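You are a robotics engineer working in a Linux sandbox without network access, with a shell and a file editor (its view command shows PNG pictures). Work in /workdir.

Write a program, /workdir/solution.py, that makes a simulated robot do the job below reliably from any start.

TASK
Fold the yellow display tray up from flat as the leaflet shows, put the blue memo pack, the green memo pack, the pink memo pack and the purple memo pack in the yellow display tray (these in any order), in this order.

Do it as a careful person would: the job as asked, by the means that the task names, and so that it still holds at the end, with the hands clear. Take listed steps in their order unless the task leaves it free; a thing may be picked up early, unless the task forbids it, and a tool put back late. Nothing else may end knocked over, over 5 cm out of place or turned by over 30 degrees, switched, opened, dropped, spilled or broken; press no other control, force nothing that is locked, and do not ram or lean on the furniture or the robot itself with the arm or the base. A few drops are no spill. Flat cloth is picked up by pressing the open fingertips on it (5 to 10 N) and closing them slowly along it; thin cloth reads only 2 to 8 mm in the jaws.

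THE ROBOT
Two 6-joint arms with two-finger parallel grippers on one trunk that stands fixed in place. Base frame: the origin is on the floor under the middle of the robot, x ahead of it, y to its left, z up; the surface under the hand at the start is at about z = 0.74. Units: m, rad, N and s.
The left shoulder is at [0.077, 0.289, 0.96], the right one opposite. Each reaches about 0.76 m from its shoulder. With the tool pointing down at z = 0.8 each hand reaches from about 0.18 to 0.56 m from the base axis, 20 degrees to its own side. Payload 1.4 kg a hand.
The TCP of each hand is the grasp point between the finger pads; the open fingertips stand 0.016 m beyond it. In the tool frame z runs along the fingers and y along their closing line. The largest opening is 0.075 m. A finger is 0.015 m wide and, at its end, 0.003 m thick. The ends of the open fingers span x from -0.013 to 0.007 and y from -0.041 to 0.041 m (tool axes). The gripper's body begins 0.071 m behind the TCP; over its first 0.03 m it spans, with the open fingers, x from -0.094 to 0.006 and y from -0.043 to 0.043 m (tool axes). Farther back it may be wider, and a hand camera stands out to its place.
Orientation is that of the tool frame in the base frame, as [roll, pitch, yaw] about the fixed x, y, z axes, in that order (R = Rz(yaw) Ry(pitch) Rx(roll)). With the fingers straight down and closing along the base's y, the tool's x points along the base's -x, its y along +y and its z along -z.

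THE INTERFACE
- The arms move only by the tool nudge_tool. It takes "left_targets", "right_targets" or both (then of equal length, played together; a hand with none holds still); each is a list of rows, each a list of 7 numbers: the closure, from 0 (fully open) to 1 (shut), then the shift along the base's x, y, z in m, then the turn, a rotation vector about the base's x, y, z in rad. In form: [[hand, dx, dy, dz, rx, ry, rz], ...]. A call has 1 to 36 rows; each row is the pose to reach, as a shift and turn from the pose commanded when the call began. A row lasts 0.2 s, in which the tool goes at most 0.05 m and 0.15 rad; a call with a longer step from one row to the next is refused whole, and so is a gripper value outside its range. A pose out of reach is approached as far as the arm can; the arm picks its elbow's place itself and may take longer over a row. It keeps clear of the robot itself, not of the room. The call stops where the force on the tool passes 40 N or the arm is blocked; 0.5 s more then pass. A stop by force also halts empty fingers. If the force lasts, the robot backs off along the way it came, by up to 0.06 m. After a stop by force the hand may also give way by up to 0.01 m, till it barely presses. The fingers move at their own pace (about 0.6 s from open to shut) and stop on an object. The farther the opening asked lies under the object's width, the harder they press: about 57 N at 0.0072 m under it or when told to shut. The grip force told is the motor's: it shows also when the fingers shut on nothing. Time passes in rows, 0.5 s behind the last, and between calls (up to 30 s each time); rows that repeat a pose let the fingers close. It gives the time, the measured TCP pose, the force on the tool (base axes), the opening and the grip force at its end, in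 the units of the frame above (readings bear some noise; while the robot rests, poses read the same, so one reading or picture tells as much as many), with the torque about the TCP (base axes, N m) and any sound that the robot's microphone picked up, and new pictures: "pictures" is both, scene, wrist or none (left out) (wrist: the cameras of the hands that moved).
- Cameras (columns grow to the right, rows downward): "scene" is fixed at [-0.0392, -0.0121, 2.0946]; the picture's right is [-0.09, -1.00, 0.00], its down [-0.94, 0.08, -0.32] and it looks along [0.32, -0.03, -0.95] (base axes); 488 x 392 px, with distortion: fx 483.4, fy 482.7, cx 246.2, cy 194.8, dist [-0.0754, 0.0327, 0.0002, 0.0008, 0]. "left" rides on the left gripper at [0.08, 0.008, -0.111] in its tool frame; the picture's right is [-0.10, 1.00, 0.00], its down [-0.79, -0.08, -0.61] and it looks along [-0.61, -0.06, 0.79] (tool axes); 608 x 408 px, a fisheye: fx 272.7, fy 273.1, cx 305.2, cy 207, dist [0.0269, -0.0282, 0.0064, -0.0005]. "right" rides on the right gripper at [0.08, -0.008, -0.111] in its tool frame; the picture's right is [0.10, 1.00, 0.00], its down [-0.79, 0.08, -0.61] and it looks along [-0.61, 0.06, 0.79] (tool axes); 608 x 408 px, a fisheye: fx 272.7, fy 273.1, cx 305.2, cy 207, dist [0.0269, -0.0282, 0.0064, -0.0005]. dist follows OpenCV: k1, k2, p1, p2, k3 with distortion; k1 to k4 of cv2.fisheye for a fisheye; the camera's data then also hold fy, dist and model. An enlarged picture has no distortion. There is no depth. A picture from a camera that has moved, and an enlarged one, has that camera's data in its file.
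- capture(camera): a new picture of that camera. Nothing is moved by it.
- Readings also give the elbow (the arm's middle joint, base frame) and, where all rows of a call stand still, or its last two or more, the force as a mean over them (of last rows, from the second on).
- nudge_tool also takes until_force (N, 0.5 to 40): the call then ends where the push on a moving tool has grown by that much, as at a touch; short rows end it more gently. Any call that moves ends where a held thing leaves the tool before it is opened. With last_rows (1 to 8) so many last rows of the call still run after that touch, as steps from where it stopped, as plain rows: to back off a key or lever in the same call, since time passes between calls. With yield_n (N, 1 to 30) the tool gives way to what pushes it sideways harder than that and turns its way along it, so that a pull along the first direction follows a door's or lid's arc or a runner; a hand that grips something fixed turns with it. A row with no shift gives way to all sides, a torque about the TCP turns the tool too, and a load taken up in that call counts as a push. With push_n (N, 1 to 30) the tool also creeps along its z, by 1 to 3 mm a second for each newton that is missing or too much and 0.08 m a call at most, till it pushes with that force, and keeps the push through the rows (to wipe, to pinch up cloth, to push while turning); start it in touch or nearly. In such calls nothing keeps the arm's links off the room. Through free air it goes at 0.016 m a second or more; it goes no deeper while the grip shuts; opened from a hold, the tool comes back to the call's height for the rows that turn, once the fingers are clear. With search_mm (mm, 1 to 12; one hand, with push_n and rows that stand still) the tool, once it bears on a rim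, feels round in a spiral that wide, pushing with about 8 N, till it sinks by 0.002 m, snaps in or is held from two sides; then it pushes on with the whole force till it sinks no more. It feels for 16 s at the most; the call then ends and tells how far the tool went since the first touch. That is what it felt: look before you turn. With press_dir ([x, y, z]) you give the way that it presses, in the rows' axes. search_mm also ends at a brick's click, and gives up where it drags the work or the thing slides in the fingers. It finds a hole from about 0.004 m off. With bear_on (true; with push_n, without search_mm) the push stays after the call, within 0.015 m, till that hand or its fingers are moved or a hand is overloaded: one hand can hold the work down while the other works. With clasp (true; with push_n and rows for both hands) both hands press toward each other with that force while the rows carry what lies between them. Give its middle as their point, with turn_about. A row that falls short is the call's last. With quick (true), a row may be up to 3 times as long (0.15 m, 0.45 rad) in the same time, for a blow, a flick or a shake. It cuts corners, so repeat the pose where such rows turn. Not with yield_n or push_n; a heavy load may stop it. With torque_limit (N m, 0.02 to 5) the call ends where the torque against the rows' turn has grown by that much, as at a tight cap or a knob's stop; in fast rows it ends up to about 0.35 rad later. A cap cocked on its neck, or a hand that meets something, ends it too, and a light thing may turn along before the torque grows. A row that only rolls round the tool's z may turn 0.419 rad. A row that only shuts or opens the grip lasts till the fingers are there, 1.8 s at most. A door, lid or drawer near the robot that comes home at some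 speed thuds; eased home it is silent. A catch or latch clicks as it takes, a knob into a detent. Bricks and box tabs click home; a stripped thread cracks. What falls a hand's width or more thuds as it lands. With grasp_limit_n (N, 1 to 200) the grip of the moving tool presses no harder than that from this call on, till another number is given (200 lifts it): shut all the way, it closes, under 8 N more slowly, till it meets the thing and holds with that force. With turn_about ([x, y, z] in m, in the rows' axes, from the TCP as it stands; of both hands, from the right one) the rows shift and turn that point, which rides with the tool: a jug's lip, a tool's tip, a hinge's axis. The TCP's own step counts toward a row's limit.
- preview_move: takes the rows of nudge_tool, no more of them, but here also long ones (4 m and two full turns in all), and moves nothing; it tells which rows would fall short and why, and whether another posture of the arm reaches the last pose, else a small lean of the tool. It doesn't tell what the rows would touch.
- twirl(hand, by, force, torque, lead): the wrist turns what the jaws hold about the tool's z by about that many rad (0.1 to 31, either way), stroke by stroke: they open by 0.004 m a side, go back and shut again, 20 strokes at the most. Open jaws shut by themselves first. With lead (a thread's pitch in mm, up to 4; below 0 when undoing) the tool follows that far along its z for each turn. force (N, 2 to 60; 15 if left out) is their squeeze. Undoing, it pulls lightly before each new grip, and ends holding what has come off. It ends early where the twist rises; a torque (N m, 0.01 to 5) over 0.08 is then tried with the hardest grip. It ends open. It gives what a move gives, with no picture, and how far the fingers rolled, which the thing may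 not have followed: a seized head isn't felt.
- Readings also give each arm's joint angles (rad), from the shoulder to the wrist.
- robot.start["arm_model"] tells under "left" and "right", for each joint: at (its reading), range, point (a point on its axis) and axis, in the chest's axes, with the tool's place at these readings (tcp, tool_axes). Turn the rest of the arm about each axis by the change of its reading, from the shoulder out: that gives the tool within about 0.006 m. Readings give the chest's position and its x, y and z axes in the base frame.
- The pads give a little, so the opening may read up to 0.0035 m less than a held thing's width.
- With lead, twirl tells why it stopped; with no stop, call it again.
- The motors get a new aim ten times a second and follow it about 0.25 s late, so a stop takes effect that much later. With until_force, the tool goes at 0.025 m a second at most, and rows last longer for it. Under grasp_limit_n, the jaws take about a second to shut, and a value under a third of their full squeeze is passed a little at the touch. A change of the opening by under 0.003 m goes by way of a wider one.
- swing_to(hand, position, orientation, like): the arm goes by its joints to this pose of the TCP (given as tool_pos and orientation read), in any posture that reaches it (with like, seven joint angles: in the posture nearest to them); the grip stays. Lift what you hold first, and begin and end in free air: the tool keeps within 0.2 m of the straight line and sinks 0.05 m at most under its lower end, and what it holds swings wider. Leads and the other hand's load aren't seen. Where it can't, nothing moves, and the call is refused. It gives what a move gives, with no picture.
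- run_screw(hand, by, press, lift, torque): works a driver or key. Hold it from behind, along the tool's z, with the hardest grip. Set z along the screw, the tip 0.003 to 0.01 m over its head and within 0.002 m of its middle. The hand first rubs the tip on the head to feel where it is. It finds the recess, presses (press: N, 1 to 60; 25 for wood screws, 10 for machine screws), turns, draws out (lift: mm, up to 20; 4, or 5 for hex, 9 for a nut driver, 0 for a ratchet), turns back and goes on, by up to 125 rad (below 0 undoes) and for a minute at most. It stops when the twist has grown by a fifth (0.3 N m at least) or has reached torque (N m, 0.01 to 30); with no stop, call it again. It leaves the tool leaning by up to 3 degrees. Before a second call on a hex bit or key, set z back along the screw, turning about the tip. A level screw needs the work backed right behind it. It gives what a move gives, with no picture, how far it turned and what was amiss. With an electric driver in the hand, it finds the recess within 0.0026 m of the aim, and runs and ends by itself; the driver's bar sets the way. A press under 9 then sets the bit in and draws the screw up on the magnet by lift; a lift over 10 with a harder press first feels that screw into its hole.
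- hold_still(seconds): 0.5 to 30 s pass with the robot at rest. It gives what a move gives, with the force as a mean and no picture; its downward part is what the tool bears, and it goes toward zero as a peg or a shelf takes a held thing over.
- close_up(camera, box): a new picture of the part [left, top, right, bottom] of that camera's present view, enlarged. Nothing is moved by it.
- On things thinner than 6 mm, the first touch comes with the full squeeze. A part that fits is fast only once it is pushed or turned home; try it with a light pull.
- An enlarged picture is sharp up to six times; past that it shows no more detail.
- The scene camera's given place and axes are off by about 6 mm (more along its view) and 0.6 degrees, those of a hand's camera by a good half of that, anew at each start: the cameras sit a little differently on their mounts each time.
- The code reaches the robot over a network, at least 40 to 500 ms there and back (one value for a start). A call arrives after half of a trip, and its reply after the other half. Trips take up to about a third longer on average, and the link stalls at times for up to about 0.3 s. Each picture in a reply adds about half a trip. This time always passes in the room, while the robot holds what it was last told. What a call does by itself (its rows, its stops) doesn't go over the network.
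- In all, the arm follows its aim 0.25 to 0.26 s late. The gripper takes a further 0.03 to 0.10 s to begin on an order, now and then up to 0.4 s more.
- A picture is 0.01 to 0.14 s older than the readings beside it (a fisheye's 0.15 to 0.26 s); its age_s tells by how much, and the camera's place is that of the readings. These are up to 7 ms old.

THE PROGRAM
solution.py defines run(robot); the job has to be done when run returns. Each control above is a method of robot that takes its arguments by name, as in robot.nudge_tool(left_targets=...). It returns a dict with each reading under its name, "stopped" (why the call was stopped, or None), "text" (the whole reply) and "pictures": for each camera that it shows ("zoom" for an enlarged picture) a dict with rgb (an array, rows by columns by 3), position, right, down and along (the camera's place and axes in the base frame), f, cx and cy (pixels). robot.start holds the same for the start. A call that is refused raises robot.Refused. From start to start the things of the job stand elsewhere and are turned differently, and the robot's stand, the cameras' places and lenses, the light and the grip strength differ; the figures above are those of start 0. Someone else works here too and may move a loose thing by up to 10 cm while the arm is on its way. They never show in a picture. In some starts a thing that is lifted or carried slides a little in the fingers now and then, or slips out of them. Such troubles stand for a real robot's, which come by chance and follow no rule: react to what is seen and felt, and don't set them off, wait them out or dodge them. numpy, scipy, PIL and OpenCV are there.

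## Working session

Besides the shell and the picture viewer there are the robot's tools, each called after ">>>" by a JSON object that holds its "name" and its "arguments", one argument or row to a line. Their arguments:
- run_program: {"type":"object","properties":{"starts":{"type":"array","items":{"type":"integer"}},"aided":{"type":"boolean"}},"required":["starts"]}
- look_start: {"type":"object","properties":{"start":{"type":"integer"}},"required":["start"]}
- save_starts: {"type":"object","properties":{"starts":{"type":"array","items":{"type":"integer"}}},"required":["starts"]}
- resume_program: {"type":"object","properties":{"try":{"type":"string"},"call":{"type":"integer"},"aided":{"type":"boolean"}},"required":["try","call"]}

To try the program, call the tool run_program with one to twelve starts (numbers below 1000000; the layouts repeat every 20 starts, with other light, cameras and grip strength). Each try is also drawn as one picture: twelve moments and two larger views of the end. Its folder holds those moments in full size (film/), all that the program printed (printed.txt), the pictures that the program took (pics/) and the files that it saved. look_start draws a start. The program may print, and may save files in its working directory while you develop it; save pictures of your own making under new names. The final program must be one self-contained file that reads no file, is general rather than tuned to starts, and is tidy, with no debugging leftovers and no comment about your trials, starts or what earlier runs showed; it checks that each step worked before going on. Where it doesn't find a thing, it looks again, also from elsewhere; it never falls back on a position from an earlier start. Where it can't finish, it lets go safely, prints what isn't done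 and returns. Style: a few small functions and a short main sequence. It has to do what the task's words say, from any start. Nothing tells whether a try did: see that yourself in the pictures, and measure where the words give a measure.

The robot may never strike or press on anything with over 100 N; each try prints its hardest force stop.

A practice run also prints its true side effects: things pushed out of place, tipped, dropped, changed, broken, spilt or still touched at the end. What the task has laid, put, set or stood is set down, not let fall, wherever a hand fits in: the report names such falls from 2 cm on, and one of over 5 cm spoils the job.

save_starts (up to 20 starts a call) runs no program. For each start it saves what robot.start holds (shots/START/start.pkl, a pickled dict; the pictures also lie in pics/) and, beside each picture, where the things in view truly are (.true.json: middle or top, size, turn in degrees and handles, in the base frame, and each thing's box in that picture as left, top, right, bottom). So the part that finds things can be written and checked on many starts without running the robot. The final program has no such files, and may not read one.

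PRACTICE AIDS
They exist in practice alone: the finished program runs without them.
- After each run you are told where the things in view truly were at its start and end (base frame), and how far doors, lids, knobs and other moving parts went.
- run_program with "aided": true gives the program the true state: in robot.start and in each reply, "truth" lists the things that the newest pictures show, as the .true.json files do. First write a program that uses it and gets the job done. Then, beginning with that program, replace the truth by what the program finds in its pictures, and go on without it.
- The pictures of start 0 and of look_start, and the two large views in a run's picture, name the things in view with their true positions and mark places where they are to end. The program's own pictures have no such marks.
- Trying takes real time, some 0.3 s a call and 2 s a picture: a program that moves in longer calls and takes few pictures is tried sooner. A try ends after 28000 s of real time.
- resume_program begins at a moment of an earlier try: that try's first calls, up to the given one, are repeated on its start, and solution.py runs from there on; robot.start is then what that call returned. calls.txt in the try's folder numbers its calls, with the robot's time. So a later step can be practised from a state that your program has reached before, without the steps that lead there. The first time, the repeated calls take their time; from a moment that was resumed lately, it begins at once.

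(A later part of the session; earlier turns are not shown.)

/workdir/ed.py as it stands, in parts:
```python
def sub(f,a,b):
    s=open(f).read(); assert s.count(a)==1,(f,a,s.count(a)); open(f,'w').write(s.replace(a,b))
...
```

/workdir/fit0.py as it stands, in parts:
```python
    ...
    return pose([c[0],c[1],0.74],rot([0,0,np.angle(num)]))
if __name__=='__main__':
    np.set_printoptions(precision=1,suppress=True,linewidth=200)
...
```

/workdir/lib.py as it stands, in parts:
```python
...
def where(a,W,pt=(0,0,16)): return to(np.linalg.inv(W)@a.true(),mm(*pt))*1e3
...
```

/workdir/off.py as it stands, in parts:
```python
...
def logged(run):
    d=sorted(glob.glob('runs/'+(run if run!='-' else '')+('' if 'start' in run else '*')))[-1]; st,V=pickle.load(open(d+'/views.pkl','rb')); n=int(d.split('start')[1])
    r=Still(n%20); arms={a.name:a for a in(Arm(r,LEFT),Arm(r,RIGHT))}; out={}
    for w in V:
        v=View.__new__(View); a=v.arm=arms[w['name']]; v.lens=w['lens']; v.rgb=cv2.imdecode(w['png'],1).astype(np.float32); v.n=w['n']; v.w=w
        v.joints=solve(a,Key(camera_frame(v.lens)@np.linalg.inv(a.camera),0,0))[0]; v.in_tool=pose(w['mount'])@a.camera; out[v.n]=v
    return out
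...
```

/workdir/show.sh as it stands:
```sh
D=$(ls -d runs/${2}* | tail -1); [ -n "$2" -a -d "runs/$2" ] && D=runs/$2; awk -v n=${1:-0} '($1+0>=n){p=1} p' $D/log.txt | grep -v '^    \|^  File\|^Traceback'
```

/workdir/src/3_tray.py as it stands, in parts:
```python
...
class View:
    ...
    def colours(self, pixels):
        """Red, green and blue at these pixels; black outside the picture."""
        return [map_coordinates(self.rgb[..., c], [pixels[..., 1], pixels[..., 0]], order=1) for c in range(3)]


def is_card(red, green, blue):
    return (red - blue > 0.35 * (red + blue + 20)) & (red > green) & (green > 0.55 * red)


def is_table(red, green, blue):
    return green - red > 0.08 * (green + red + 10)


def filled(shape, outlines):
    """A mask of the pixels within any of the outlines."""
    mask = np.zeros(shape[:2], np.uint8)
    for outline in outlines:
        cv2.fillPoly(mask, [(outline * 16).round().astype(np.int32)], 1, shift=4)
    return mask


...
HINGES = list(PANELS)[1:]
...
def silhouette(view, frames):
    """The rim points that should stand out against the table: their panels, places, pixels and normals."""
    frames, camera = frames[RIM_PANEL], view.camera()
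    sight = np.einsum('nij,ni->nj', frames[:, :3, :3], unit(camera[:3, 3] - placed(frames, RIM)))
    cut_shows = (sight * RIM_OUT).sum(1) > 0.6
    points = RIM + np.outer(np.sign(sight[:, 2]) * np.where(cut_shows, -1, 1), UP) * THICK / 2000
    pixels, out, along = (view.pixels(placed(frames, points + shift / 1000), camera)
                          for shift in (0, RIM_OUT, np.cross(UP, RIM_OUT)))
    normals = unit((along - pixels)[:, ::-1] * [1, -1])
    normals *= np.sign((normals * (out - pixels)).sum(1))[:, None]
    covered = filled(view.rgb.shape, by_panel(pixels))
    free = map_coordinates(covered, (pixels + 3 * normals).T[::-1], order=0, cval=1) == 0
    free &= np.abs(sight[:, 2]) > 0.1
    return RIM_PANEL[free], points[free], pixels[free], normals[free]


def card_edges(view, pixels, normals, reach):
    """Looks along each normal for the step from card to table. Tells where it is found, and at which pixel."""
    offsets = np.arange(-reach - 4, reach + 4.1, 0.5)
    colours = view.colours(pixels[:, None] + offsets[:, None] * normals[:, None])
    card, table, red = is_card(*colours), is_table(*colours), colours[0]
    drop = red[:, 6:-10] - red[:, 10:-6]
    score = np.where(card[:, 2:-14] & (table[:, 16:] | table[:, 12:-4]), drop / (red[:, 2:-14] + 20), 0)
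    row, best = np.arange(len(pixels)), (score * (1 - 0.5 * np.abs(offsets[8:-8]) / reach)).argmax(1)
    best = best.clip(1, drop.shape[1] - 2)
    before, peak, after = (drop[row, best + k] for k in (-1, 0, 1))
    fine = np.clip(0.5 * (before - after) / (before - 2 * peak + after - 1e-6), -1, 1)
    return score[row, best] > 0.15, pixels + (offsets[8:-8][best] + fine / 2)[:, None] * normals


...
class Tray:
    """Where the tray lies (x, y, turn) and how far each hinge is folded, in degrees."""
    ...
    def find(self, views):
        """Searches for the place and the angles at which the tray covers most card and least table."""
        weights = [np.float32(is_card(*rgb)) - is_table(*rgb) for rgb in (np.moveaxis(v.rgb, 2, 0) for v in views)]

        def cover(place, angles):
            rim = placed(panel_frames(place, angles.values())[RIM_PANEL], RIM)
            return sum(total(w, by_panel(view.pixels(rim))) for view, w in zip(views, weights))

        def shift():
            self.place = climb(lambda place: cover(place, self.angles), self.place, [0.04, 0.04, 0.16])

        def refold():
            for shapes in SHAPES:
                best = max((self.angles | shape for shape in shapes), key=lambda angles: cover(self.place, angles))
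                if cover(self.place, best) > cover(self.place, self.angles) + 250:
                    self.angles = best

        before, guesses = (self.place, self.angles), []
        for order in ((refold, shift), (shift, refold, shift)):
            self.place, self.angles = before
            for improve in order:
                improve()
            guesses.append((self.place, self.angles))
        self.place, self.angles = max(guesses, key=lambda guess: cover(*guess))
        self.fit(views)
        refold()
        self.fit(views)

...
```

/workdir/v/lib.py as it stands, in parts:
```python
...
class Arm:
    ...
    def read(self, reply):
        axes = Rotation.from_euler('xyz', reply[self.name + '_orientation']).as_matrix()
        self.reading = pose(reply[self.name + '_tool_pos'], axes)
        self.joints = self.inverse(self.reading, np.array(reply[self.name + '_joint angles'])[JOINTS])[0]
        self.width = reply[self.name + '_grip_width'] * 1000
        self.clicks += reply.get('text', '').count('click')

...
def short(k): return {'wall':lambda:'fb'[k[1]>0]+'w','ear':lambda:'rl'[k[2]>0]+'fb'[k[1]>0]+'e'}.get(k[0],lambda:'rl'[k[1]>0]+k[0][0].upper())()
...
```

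```bash
cd /workdir && grep -h 'slide_blank:567\|fit \[[0-9]*, ' runs/053_start0/log.txt | uniq -w 14 | tail -9 | cut -c1-140; echo; sh show.sh 118 053_start2 | head -10 | cut -c1-190; echo;  sh show.sh 136 053_start18 | head -10 | cut -c1-190; echo; sh show.sh 190 053_start6 | grep 'fit \[[0-9]*, \|survey' | cut -c1-190
```

```text
45 slide_blank:567 L[-10 125 5] e[-9 2 2] F[-0 -2 2] w0.0 R[-70 -67 4] e[5 -4 1] F[3 -1 -1] w0.0 T[343 -5 4] 
   fit [49, 50] l 426 414 d [-0.4 -2 -0.8] [351 -1 6] off [-0.8 0.5 -0.7 1.2 1.4 1.5] dr [0 -2 -8 2 -2 1]
54 slide_blank:567 L[-19 103 5] e[-9 1 2] F[-6 4 5] w0.0 R[-22 -101 5] e[8 -4 2] F[4 -1 1] w0.0 T[343 -5 4] 
   fit [58, 59] l 426 414 d [2.5 0.1 -1.5] [351 -0 6] off [-0.8 0.5 -0.7 1.1 1.4 1.4] dr [1 -2 -5 -2 -1 0]
63 slide_blank:567 L[-20 102 5] e[-9 1 2] F[-5 2 8] w0.0 R[-21 -101 5] e[9 -3 2] F[3 -1 0] w0.0 T[343 -5 4] 
   fit [67, 68] l 422 413 d [2.4 -0.7 -2 ] [351 1 5] off [-0.9 0.5 -0.7 1.1 1.4 1.3] dr [0 -5 -5 0 -1 0]
72 slide_blank:567 L[-20 103 5] e[-9 3 2] F[-5 3 4] w0.0 R[-22 -101 5] e[8 -3 2] F[3 -0 -0] w0.0 T[343 -4 4] 
   fit [76, 77] l 438 426 d [1.2 0.9 -1.2] [352 2 5] off [-1 0.4 -0.7 1.2 1.4 1.3] dr [1 -4 -4 -2 -1 0]
81 slide_blank:567 L[-21 103 5] e[-7 3 2] F[-5 3 7] w0.0 R[-21 -101 5] e[8 -1 2] F[3 1 -2] w0.0 T[344 -4 3] 

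118 bend_wall:645 R[77 -38 97] e[-0 2 -4] F[-0 1 -2] w75.0 T[358 0 -4] fw=79 bw=54
## walls_up () went 118
119 let_go:550 L[-3 36 10] e[3 -9 9] F[1 0 6] w19.5 R[79 -36 99] e[1 2 2] F[-2 -1 -2] w75.0 T[358 1 -4] fw=79 bw=54
120 let_go:551 L[-6 45 87] e[-0 -1 1] F[1 0 -3] w20.0 R[77 -38 98] e[-0 0 1] F[4 4 0] w75.0 T[358 2 -4] fw=79 bw=54
121 survey:531 L[-37 167 170] e[-1 -1 0] F[4 -2 0] w0.0 R[-15 -169 170] e[3 3 -0] F[3 2 1] w0.0 T[358 2 -4] fw=79 bw=54
   fit [122, 123] l 254 248 d [-3.6 -2.2 0.2] [353 -1 -5] rfe=-11 lfe=83 bw=56 off [-0.1 -0.5 0.4 0.2 -0.9 -0.8] dr [-0 -2 -6 0 -0 2]
   fit [122, 123] l 252 245 d [-0.2 0.1 -0.1] [353 -1 -5] rfe=-11 lfe=83 bw=56 off [-0.1 -0.6 0.4 0.2 -0.9 -0.8] dr [-0 -2 -6 0 -0 2]
124 hold_floor:576 L[-1 44 38] e[-1 -1 -2] F[0 -0 1] w0.0 T[358 2 -4] fw=79 bw=54
   fit [125] l 140 135 d [-2.5 -1.9 -0.8] [354 0 -5] rfe=-11 lfe=83 bw=54 off [0.1 -0.5 0.5 0.5 -0.7 -0.9]
126 hold_floor:578 L[-4 48 1] e[-4 3 -2] F[-1 1 21] w0.0 T[358 2 -4] fw=79 bw=54

136 bend_wall:645 R[78 -38 98] e[0 2 -3] F[1 1 -2] w72.9 T[371 -10 -2] fw=82 rfe=-10 lfe=-10 bw=77
## walls_up () went 136
137 let_go:550 L[-4 40 7] e[2 -7 10] F[1 1 3] w19.8 R[77 -37 99] e[-0 1 1] F[-1 0 -2] w72.9 T[371 -7 -2] fw=82 rfe=-10 lfe=-10 bw=77
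138 let_go:551 L[-3 50 81] e[3 3 -5] F[0 1 -3] w20.0 R[78 -38 99] e[1 0 1] F[0 1 -2] w72.9 T[370 -6 -2] fw=82 rfe=-10 lfe=-10 bw=77
139 survey:531 L[-37 174 166] e[-2 2 -4] F[4 -2 0] w0.0 R[-41 -167 170] e[3 1 -0] F[3 2 -0] w0.0 T[370 -6 -2] fw=82 rfe=-10 lfe=-10 bw=77
   fit [140, 141] l 227 185 d [-1.2 -3.2 0.3] [365 0 -0] rfe=-12 lfe=-12 rbe=-6 off [-1.7 0.7 -0.3 2.9 -0.5 2.7] dr [-2 1 -16 5 -5 -2]
   fit [140, 141] l 231 194 d [-0.9 -0.2 0.3] [367 0 0] rfe=-12 lfe=-12 rbe=-4 off [-1.6 0.7 -0.3 2.9 -0.3 2.9] dr [-2 1 -16 5 -5 -2]
142 hold_floor:576 L[-3 48 36] e[-3 3 -4] F[0 -0 2] w0.0 T[370 -6 -2] fw=82 rfe=-10 lfe=-10 bw=77
   fit [143] l 83 57 d [-26.5 2.3 0.5] [377 -2 1] rfe=-12 lfe=-12 rbe=3 off [-1.1 0.7 0.3 5.3 -1.8 2.9]
## TROUBLE walls_up Trouble('the tray is not where it was')

193 survey:531 L[-18 161 168] e[0 2 -2] F[4 -3 0] w0.0 R[-32 -179 172] e[2 1 2] F[4 2 0] w0.0 T[348 17 3] fw=86 rfe=-16 lfe=-16 bw=55
   fit [194, 195] l 282 272 d [-0.4 -0.8 -0.6] [357 14 2] fw=71 rfe=-17 lfe=-12 bw=55 off [0.3 -0 -0.4 -1.8 0.2 -0.9] dr [1 2 -15 6 -10 -1]
   fit [194, 195] l 283 272 d [0.2 -0 0.1] [356 14 2] fw=71 rfe=-18 lfe=-12 bw=55 off [0.3 -0 -0.4 -1.8 0.2 -0.9] dr [1 2 -15 6 -10 -1]
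220 survey:531 L[-18 155 169] e[2 0 -1] F[4 -2 1] w0.0 R[-39 -184 170] e[2 1 0] F[4 2 1] w0.0 T[347 19 3] fw=85 rfe=-16 lfe=-16 bw=55
   fit [221, 222] l 275 267 d [1.5 -2.9 -0.9] [357 16 2] fw=70 rfe=-18 lfe=-12 bw=55 off [0.3 -0 -0.4 -1.9 0.3 -0.9] dr [1 3 -18 8 -11 -1]
   fit [221, 222] l 274 264 d [0.2 -0 0 ] [356 16 2] fw=71 rfe=-18 lfe=-12 bw=55 off [0.3 -0 -0.5 -1.8 0.2 -0.9] dr [1 3 -18 8 -11 -1]
```

```bash
cd /workdir && cat > cls.py <<'E'
# cls.py run:n ... : views with card/table classes
RESUME=(0,None)
exec(open('off.py').read())
from PIL import Image
T=[]
for a in sys.argv[1:]:
    run,n=a.split(':'); v=logged(run)[int(n)]; c=np.moveaxis(v.rgb,2,0); m=np.full(v.rgb.shape,90,np.uint8); m[is_card(*c)]=(255,220,0); m[is_table(*c)]=(0,120,255)
    T.append(cv2.resize(np.vstack([v.rgb.astype(np.uint8),m]),None,fx=.7,fy=.7,interpolation=cv2.INTER_AREA))
Image.fromarray(np.hstack(T)).save('v/a.png')
E
python3 cls.py 053_start2:122 053_start18:141 053_start6:194
```

```text
(no output)
```

View /workdir/v/a.png

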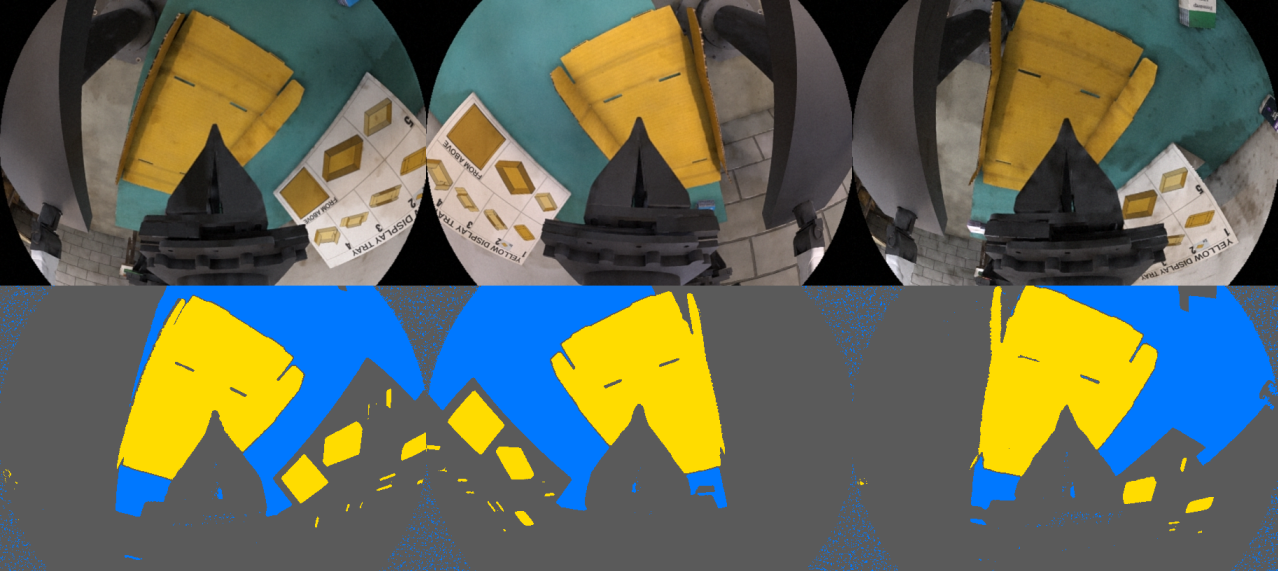

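```bash
cd /workdir && cat > tfind.py <<'E'
# tfind.py runglob : redo Tray.find on logged surveys, print the bad ones
RESUME=(0,None)
exec(open('off.py').read())
from multiprocessing import Pool
Tray.fit=_fit
def one(d):
    V=logged(d[5:]); out=[]; S=[v for v in V.values() if 'survey' in v.w['who']]
    for a,b in zip(S[::2],S[1::2]):
        t=Tray(); t.place,t.angles=a.w['place'],dict(a.w['ang'])
        if len(sys.argv)>2: t.place=t.place+np.random.default_rng(a.n).normal(size=3)*[.04,.04,.15]
        for v in(a,b): v.arm.offset=v.w['offset']
        t.find([a,b]); T=b.w['tang']; e={k:t.angles[k]-T.get(k,0) for k in HINGES}
        bad={short(k):(round(t.angles[k]),round(T.get(k,0))) for k in e if abs(e[k])>(5 if k[0] in('wall','outer') else 12)}; dp=(t.place-b.w['tplace'])*[1e3,1e3,57.3]
        out.append((d[5:],a.n,bad,dp,[e['wall',-1],e['wall',1]]))
    return out
if __name__=='__main__':
    R=sum(Pool(8).map(one,[d for g in sys.argv[1].split(',') for d in sorted(glob.glob('runs/'+g+'*'))]),[])
    for d,n,bad,dp,_ in R:
        if bad or np.abs(dp/[22,15,4]).max()>1: print(d,n,bad,dp)
    print(len(R),'wall rms',np.sqrt(np.mean(np.square([r[4] for r in R]),0)))
E
nproc; export OMP_NUM_THREADS=1; time python3 tfind.py 052,053 | tail -22
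cat > /tmp/e.py <<'E'
from ed import *
A='src/2_arm.py';T='src/3_tray.py';F='src/5_fold.py';P='src/6_packs.py';M='src/7_main.py'
sub(T,'''def filled(''','''def is_ground(red, green, blue):
    """Table, floor or paper: what shows behind the tray, unlike the dark hands in front of it."""
    return is_table(red, green, blue) | (red + blue > 160) & (blue > 0.7 * red)


def filled(''')
sub(T,'''    card, table, red = is_card(*colours), is_table(*colours), colours[0]
    drop = red[:, 6:-10] - red[:, 10:-6]
    score = np.where(card[:, 2:-14] & (table[:, 16:] | table[:, 12:-4]), drop / (red[:, 2:-14] + 20), 0)
''','''    card, ground, yellow = is_card(*colours), is_ground(*colours), colours[0] - colours[2]
    drop = yellow[:, 6:-10] - yellow[:, 10:-6]
    score = np.where(card[:, 2:-14] & (ground[:, 16:] | ground[:, 12:-4]), drop / (colours[0][:, 2:-14] + 20), 0)
''')
sub(T,"the step from card to table.","the step from card to ground.")
sub(T,"stand out against the table","stand out against the ground")
sub(T,"most card and least table","most card and least else")
sub(T,"""        weights = [np.float32(is_card(*rgb)) - is_table(*rgb) for rgb in (np.moveaxis(v.rgb, 2, 0) for v in views)]
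""","""        pictures = [np.moveaxis(view.rgb, 2, 0) for view in views]
        weights = [np.float32(np.select([is_card(*rgb), is_ground(*rgb)], [1, -1], -0.15)) for rgb in pictures]
""")
E
PYTHONPATH=. python3 /tmp/e.py; python3 tfind.py 052,053 | tail -22
```

```text
2
052_start1 264 {'rO': (95, 89)} [22.1 -0.9  0.6]
052_start1 280 {'rO': (97, 89), 'lO': (97, 89)} [17.4  0.5  0.9]
052_start1 303 {'rO': (98, 89), 'bw': (93, 87), 'lO': (98, 89)} [16.  -1.8  0.5]
052_start10 199 {'bw': (62, 57), 'lT': (29, 50), 'lI': (70, 33)} [ 1.  -9.6 -0.3]
052_start10 333 {'rO': (96, 89), 'lO': (97, 90)} [ 7.9 -2.9  0.4]
052_start3 288 {'lO': (96, 89)} [-3.3  3.   0.9]
052_start3 311 {'rO': (96, 90), 'lO': (97, 89)} [-2.6  1.4  0.6]
053_start18 140 {'fw': (0, 82), 'bw': (0, 77)} [-3.2  6.1  2. ]
053_start18 147 {'fw': (0, 82), 'bw': (0, 77)} [-17.4   7.2   1.9]
053_start18 162 {'fw': (0, 82), 'bw': (0, 77)} [-39.4   5.8   1.2]
053_start18 177 {'fw': (0, 82), 'rfe': (-12, 2)} [-32.4   6.5   0.4]
053_start2 122 {'fw': (0, 79), 'lfe': (83, 0)} [-4.6 -3.5 -1.4]
053_start6 163 {'fw': (57, 81)} [10.8 -1.9 -0.5]
053_start6 194 {'fw': (71, 86)} [ 8.4 -3.2 -0.6]
053_start6 221 {'fw': (71, 85)} [ 9.5 -3.1 -0.6]
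053_start7 191 {'lO': (50, 44)} [-2.2 -0.6 -0.6]
053_start7 306 {'rO': (96, 90), 'lO': (95, 89)} [-0.6  1.6  1.3]
053_start7 329 {'rO': (97, 90), 'lO': (96, 89)} [ 0.5 -0.3  0.6]
053_start7 352 {'rO': (99, 90), 'bw': (95, 89), 'lO': (98, 89)} [ 0.1 -1.7  0.6]
101 wall rms [18.4 13.4]
052_start1 241 {'rO': (96, 89)} [20.1  1.1  0.7]
052_start1 264 {'rO': (96, 89), 'lO': (97, 89)} [19.7 -1.4  0.6]
052_start1 280 {'rO': (98, 89), 'lO': (98, 89)} [17.3 -0.8  0.7]
052_start1 303 {'rO': (99, 89), 'bw': (93, 87), 'lO': (99, 89)} [16.7 -1.6  0.5]
052_start10 199 {'lT': (28, 50), 'lI': (71, 33)} [ 0.6 -9.  -0.2]
052_start10 217 {'lO': (96, 90)} [-0.9 -5.3 -0.8]
052_start10 310 {'rO': (95, 89), 'lO': (95, 90)} [ 8.1 -2.7  0.4]
052_start10 333 {'rO': (96, 89), 'lO': (97, 90)} [ 8.3 -3.4  0.4]
052_start3 265 {'rO': (95, 90)} [-2.7  4.4  0.5]
052_start3 288 {'rO': (96, 90), 'lO': (97, 89)} [-2.3  2.4  0.4]
052_start3 311 {'rO': (97, 90), 'lO': (98, 89)} [-3.   1.7  0.6]
053_start18 140 {'bw': (0, 77)} [-0.4  6.5  2.4]
053_start18 147 {'fw': (0, 82), 'bw': (119, 77), 'lbe': (83, -1)} [11.9  5.8  2.7]
053_start18 162 {} [-25.8   6.7   1.8]
053_start18 177 {} [-24.7   5.6   1. ]
053_start6 163 {'bw': (38, 23)} [13.9 -1.8 -0.3]
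053_start7 135 {'bw': (20, 55)} [-4.7 -2.8 -0.5]
053_start7 191 {'lO': (49, 44)} [-1.2 -0.7 -0.4]
053_start7 306 {'rO': (95, 90)} [4.7 1.3 0.5]
053_start7 329 {'rO': (98, 90), 'bw': (94, 89), 'lO': (98, 89)} [ 0.2 -0.9  0.5]
053_start7 352 {'rO': (98, 90), 'bw': (94, 89), 'lO': (98, 89)} [ 1.3 -1.3  0.4]
101 wall rms [ 8.2 11.1]
real	0m42.594s
user	1m17.323s
sys	0m2.591s
```

```bash
cd /workdir && sh show.sh 109 053_start6 | head -24 | cut -c1-170; sh show.sh 151 053_start6 | head -12 | cut -c1-150; grep -B8 'not between' runs/053_start7/log.txt | cut -c1-150
```

```text
109 survey:531 L[-18 168 171] e[2 -2 1] F[1 -1 -2] w0.0 R[-20 -171 171] e[-0 -1 1] F[-1 0 -2] w0.0 T[342 1 2] 
   fit [110, 111] l 295 285 d [0.3 -2.6 0.7] [353 -2 2] off [0 0.2 -0.1 -2.5 -0.1 -1.7] dr [0 -5 -2 0 -2 1]
   fit [110, 111] l 296 286 d [-0.2 -0.1 0.3] [352 -2 2] off [0.2 0.2 -0.1 -2.4 -0.1 -1.7] dr [0 -5 -2 0 -2 1]
## blank_at_home () done 111
112 hold_floor:576 L[-3 45 40] e[-3 0 -0] F[0 -0 2] w0.0 T[342 1 2] 
   fit [113] l 143 142 d [3.2 1.5 0.7] [350 -2 2] off [0.1 -0 -0.3 -1.8 0.2 -1.5]
114 hold_floor:578 L[-5 50 -0] e[-5 5 -3] F[0 2 24] w0.0 T[342 1 2] 
115 lift_wall:597 R[-126 -184 34] e[-1 1 -1] F[-0 -0 2] w58.0 T[342 1 2] 
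   fit [116] r 142 138 d [0.8 -2.5 0.6] [351 -1 2] off [0.6 -0.8 0.2 -2 1.2 -1.1]
117 lift_wall:599 R[-124 -185 13] e[1 0 1] F[0 -1 3] w58.0 T[342 1 2] 
   fit [118] r 145 141 d [0.3 0.1 -0.1] [351 -1 2] off [0.7 -0.8 0.2 -2 1.3 -1.2]
119 lift_wall:601 R[-125 -185 4] e[-0 -0 4] F[-1 -1 14] w57.8 T[342 1 2] 
120 lift_wall:602 R[-122 -185 1] e[0 -0 1] F[-4 0 6] w37.0 T[342 1 2] 
121 lift_wall:603 R[-122 -186 1] e[0 -1 1] F[-2 2 12] w37.0 T[342 1 2] 
122 lift_wall:604 R[-117 -186 22] e[-2 -1 3] F[-5 -1 4] w37.0 T[342 0 2] fw=50
123 lift_wall:606 R[-119 -186 26] e[-4 -1 8] F[-6 -1 5] w49.8 T[342 0 2] fw=22
124 lift_wall:607 R[-103 -185 55] e[4 0 -1] F[3 1 -1] w50.0 T[342 0 2] fw=22
125 bend_wall:637 R[-115 -39 43] e[3 1 1] F[1 -1 3] w72.8 T[342 0 2] fw=22
   fit [126] r 69 68 d [0.1 -1.8 -0.6] [350 -1 2] fw=21 off [0.7 -0.7 0.2 -1.8 1.5 -1.3]
  !! 127 nudge_tool ["right hand out of reach, approached as far as the arm can: row 1 (row 1: the arm would meet the robot's body; short by 0.007 m and 0.035 rad)"]
127 bend_wall:640 R[-115 -40 41] e[-9 1 35] F[1 -0 3] w72.8 T[342 0 2] fw=22
## TROUBLE walls_up Trouble('a pose was out of reach')
128 let_go:550 L[0 42 10] e[6 -6 9] F[1 -1 -0] w19.9 R[-117 -42 35] e[-2 -2 -6] F[-1 -2 2] w72.8 T[345 5 2] fw=22
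129 let_go:551 L[-4 47 86] e[2 -1 -0] F[0 1 -3] w19.9 R[-115 -44 77] e[0 -4 -8] F[-0 -1 -3] w72.8 T[345 5 2] fw=22
152 lift_wall:599 R[124 -184 8] e[-1 1 -4] F[0 0 2] w58.0 T[345 5 2] fw=81 rfe=-10 lfe=-10
   fit [153] r 111 105 d [0.8 -3.5 -0.3] [353 6 2] fw=84 rfe=-7 lfe=-12 off [0.5 -0.4 0.3 -2.2 1.1 -1.5]
154 lift_wall:601 R[123 -188 3] e[-2 -3 3] F[-0 -1 11] w58.0 T[345 5 2] fw=81 rfe=-10 lfe=-10
  !! 155 nudge_tool ['stopped in row 6 (right hand): the force on the tool passed its limit at 40 N (the readings are from after the stop); the comman
156 lift_wall:602 R[122 -185 1] e[0 -0 1] F[3 -0 -1] w36.9 T[345 5 2] fw=81 rfe=-10 lfe=-10
157 lift_wall:603 R[122 -186 2] e[0 -1 2] F[4 -1 1] w36.9 T[345 5 2] fw=81 rfe=-10 lfe=-10
  !! 158 nudge_tool ['stopped in row 22 (right hand): the held thing left the tool; the commanded pose is now the measured one']
159 lift_wall:604 R[110 -185 18] e[-1 0 -2] F[1 -1 0] w0.8 T[347 6 3] fw=81 rfe=-10 lfe=-10 bw=23
## TROUBLE walls_up Trouble('the ear slipped')
160 let_go:550 L[2 42 9] e[4 -5 9] F[2 -2 -0] w19.8 R[110 -185 18] e[-0 0 -0] F[-0 -0 0] w20.7 T[348 12 3] fw=81 rfe=-10 lfe=-10 bw=23
161 let_go:551 L[0 51 83] e[2 3 -3] F[-0 -1 -3] w19.9 R[113 -182 93] e[3 3 1] F[2 1 -5] w20.7 T[348 13 3] fw=81 rfe=-10 lfe=-10 bw=23
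162 survey:531 L[-15 168 169] e[2 3 -1] F[3 -1 1] w0.0 R[-28 -173 173] e[1 1 3] F[-4 -1 -1] w0.0 T[348 13 3] fw=81 rfe=-10 lfe=-10 bw=23
93 bend_wall:645 R[-73 -38 102] e[4 2 0] F[0 0 -2] w75.1 T[355 6 1] fw=81 rfe=-8 lfe=-8
94 lift_wall:597 R[129 -188 31] e[4 -3 -4] F[-1 1 2] w58.0 T[355 6 1] fw=81 rfe=-8 lfe=-8
   fit [95] r 151 138 d [-2.2 2.1 2.5] [349 3 1] fw=82 rfe=-8 lfe=-9 off [0 -0.1 0 1.4 0.3 -2.1]
96 lift_wall:599 R[128 -186 12] e[3 -1 -0] F[0 1 2] w58.0 T[355 6 1] fw=81 rfe=-8 lfe=-8
   fit [97] r 136 126 d [0.6 -0.7 0.3] [349 4 1] fw=82 rfe=-6 lfe=-9 off [-0 -0.1 0 1.4 0.4 -2.1]
98 lift_wall:601 R[126 -185 3] e[1 0 3] F[-2 -1 8] w58.0 T[355 6 1] fw=81 rfe=-8 lfe=-8
99 lift_wall:602 R[121 -184 4] e[-1 1 4] F[5 -1 5] w33.8 T[355 6 1] fw=81 rfe=-8 lfe=-8
100 lift_wall:603 R[118 -186 3] e[-4 -1 3] F[-1 0 10] w0.0 T[356 6 1] fw=81 rfe=-8 lfe=-8
## TROUBLE walls_up Trouble('the ear is not between the fingers')
```

```bash
cd /workdir && grep -h 'lock_flap\|roll_flap\|click\|end_closed:' -A0 runs/053_start7/log.txt | grep -v 'File\|^--' | sed 's/ [fb]w=[0-9]*//g; s/ [lr][fb]e=[0-9-]*//g' | cut -c1-125; grep -h ' packs\|slide_pack\|  pack ' runs/053_start6/log.txt | cut -c1-200
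```

```text
198 end_closed:1007 L[-2 111 124] e[-2 1 -1] F[-5 4 -1] w59.8 T[350 6 1] lO=42 lT=6
200 roll_flap:724 L[-1 235 50] e[-1 -0 -0] F[-1 -0 2] w61.6 T[350 6 1] lO=42 lT=6
202 roll_flap:725 L[-0 99 29] e[-0 -7 4] F[-4 2 6] w41.9 T[350 6 1] lO=90 lT=100 lI=24
204 roll_flap:726 L[1 106 17] e[1 -2 1] F[-2 -1 8] w24.1 T[350 5 1] lO=90 lT=99 lI=56
205 lock_flap:736 L[2 111 7] e[2 -4 -2] F[5 -6 -3] w8.5 T[350 2 1] z1 t0 lO=90 lT=70 lI=110
206 lock_flap:740 L[2 109 6] e[2 -1 -2] F[3 -3 2] w9.5 T[350 2 1] lO=90 lT=80 lI=100
207 lock_flap:741 L[-0 112 63] e[-0 1 -3] F[-0 -0 -3] w0.0 T[350 2 1] lO=90 lT=80 lI=99
  !! 208 nudge_tool ['heard: click, click']
208 lock_flap:743 L[-0 108 53] e[-0 -3 8] F[1 0 9] w0.0 T[350 2 1] lO=90 lT=82 lI=98
209 lock_flap:745 L[-1 111 60] e[-1 1 -2] F[-0 1 -3] w0.0 T[350 2 1] lO=90 lT=82 lI=98
210 lock_flap:743 L[-2 105 54] e[-2 -1 9] F[1 2 10] w0.0 T[350 2 1] lO=90 lT=82 lI=97
211 lock_flap:745 L[0 109 60] e[0 2 -2] F[-0 0 -3] w0.0 T[350 2 1] lO=89 lT=82 lI=97
212 lock_flap:743 L[-1 100 46] e[-1 -3 1] F[1 1 2] w0.0 T[350 2 1] lO=90 lT=82 lI=97
213 lock_flap:745 L[2 104 61] e[2 1 -1] F[-0 0 -3] w0.0 T[350 2 1] lO=89 lT=82 lI=97
240 end_closed:1007 R[-0 -109 124] e[-0 1 -1] F[-5 -3 0] w59.9 T[349 5 0] rO=44 lO=89 lT=82 lI=97
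242 roll_flap:724 R[-1 -238 51] e[-1 -3 0] F[-0 1 1] w61.7 T[349 5 0] z1 t0 rO=44 lO=89 lT=82 lI=97
244 roll_flap:725 R[3 -99 30] e[3 8 5] F[-4 -2 6] w41.2 T[350 6 0] rO=90 rT=99 rI=23 lO=89 lT=82 lI=97
245 roll_flap:726 R[6 -107 15] e[6 1 -1] F[1 1 7] w24.1 T[350 6 0] rO=89 rT=98 rI=60 lO=89 lT=82 lI=97
246 lock_flap:736 R[5 -113 8] e[5 1 -1] F[5 5 -5] w8.5 T[350 7 0] z1 t0 rO=90 rT=70 rI=110 lO=89 lT=82 lI=97
247 lock_flap:740 R[4 -113 6] e[4 1 -2] F[4 3 2] w9.4 T[350 7 -1] rO=90 rT=79 rI=102 lO=89 lT=82 lI=97
248 lock_flap:741 R[1 -111 67] e[1 3 1] F[1 0 -2] w0.0 T[350 7 -1] rO=90 rT=79 rI=100 lO=89 lT=82 lI=97
  !! 249 nudge_tool ['heard: click, click']
249 lock_flap:743 R[-3 -114 53] e[-3 -1 8] F[0 0 8] w0.0 T[350 7 -1] rO=90 rT=80 rI=98 lO=89 lT=82 lI=97
250 lock_flap:745 R[2 -113 60] e[2 -0 -2] F[-1 0 -3] w0.0 T[350 7 -1] rO=90 rT=80 rI=98 lO=89 lT=82 lI=97
251 lock_flap:743 R[-0 -111 54] e[-0 -1 9] F[1 -1 8] w0.0 T[350 7 -1] rO=90 rT=81 rI=98 lO=89 lT=82 lI=97
252 lock_flap:745 R[3 -108 62] e[3 1 -0] F[0 -1 -2] w0.0 T[350 7 0] rO=90 rT=81 rI=98 lO=89 lT=82 lI=97
253 lock_flap:743 R[-0 -106 53] e[-0 -1 8] F[1 -2 6] w0.0 T[350 7 0] rO=90 rT=81 rI=98 lO=89 lT=82 lI=97
254 lock_flap:745 R[3 -105 62] e[2 -0 -0] F[0 -1 -3] w0.0 T[350 7 0] rO=90 rT=81 rI=98 lO=89 lT=82 lI=97
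   packs 4 bl[430 201 -9]49 T[422 198 0]49 gr[643 205 -12]125 T[627 207 0]126 pi[509 -481 -7]93 T[508 -473 0]94 pu[709 -449 -15]124 T[695 -434 0]127
   pack 11 2.67 pi[511 -480 5]93 T[508 -473 0]94
   pack 13 2.4 pi[511 -476 2]93 T[508 -473 0]94
14 slide_pack:900 R[-123 -309 34] e[2 -2 7] F[6 -2 7] w19.8 T[412 -182 23] 
   packs 4 bl[432 201 -9]49 T[422 198 0]49 gr[643 205 -10]126 T[627 207 0]126 pi[412 -527 -6]84 T[412 -517 0]84 pu[713 -444 -14]126 T[695 -434 0]127
   pack 27 2.68 pu[709 -435 -2]126 T[695 -434 0]127
   pack 29 2.27 pu[710 -432 -2]127 T[695 -434 0]127
31 slide_pack:900 R[-216 -319 32] e[2 -4 5] F[4 -4 6] w19.9 T[412 -182 23] 
   packs 10 bl[434 199 -7]48 T[422 198 0]49 gr[650 203 -13]126 T[627 207 0]126 pu[327 -561 -13]102 T[323 -558 0]103
   pack 53 2.67 gr[642 202 -8]126 T[627 207 0]126
   pack 55 2.38 gr[642 204 -2]126 T[627 207 0]126
56 slide_pack:900 L[253 486 28] e[-3 1 1] F[6 -5 5] w20.1 T[412 -182 23] 
   packs 10 bl[432 198 -8]48 T[422 198 0]49 gr[468 366 -11]126 T[455 362 0]128 pu[328 -560 -12]102 T[323 -558 0]103
   pack 78 2.76 bl[431 197 -6]48 T[422 198 0]49
   pack 80 2.57 bl[430 196 -3]49 T[422 198 0]49
81 slide_pack:900 L[128 539 26] e[-3 3 -1] F[2 -4 4] w20.1 T[412 -182 23] 
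   packs 10 bl[331 361 0]51 T[329 360 0]50 gr[465 364 -11]126 T[455 362 0]128 pu[328 -559 -7]104 T[323 -558 0]103
```

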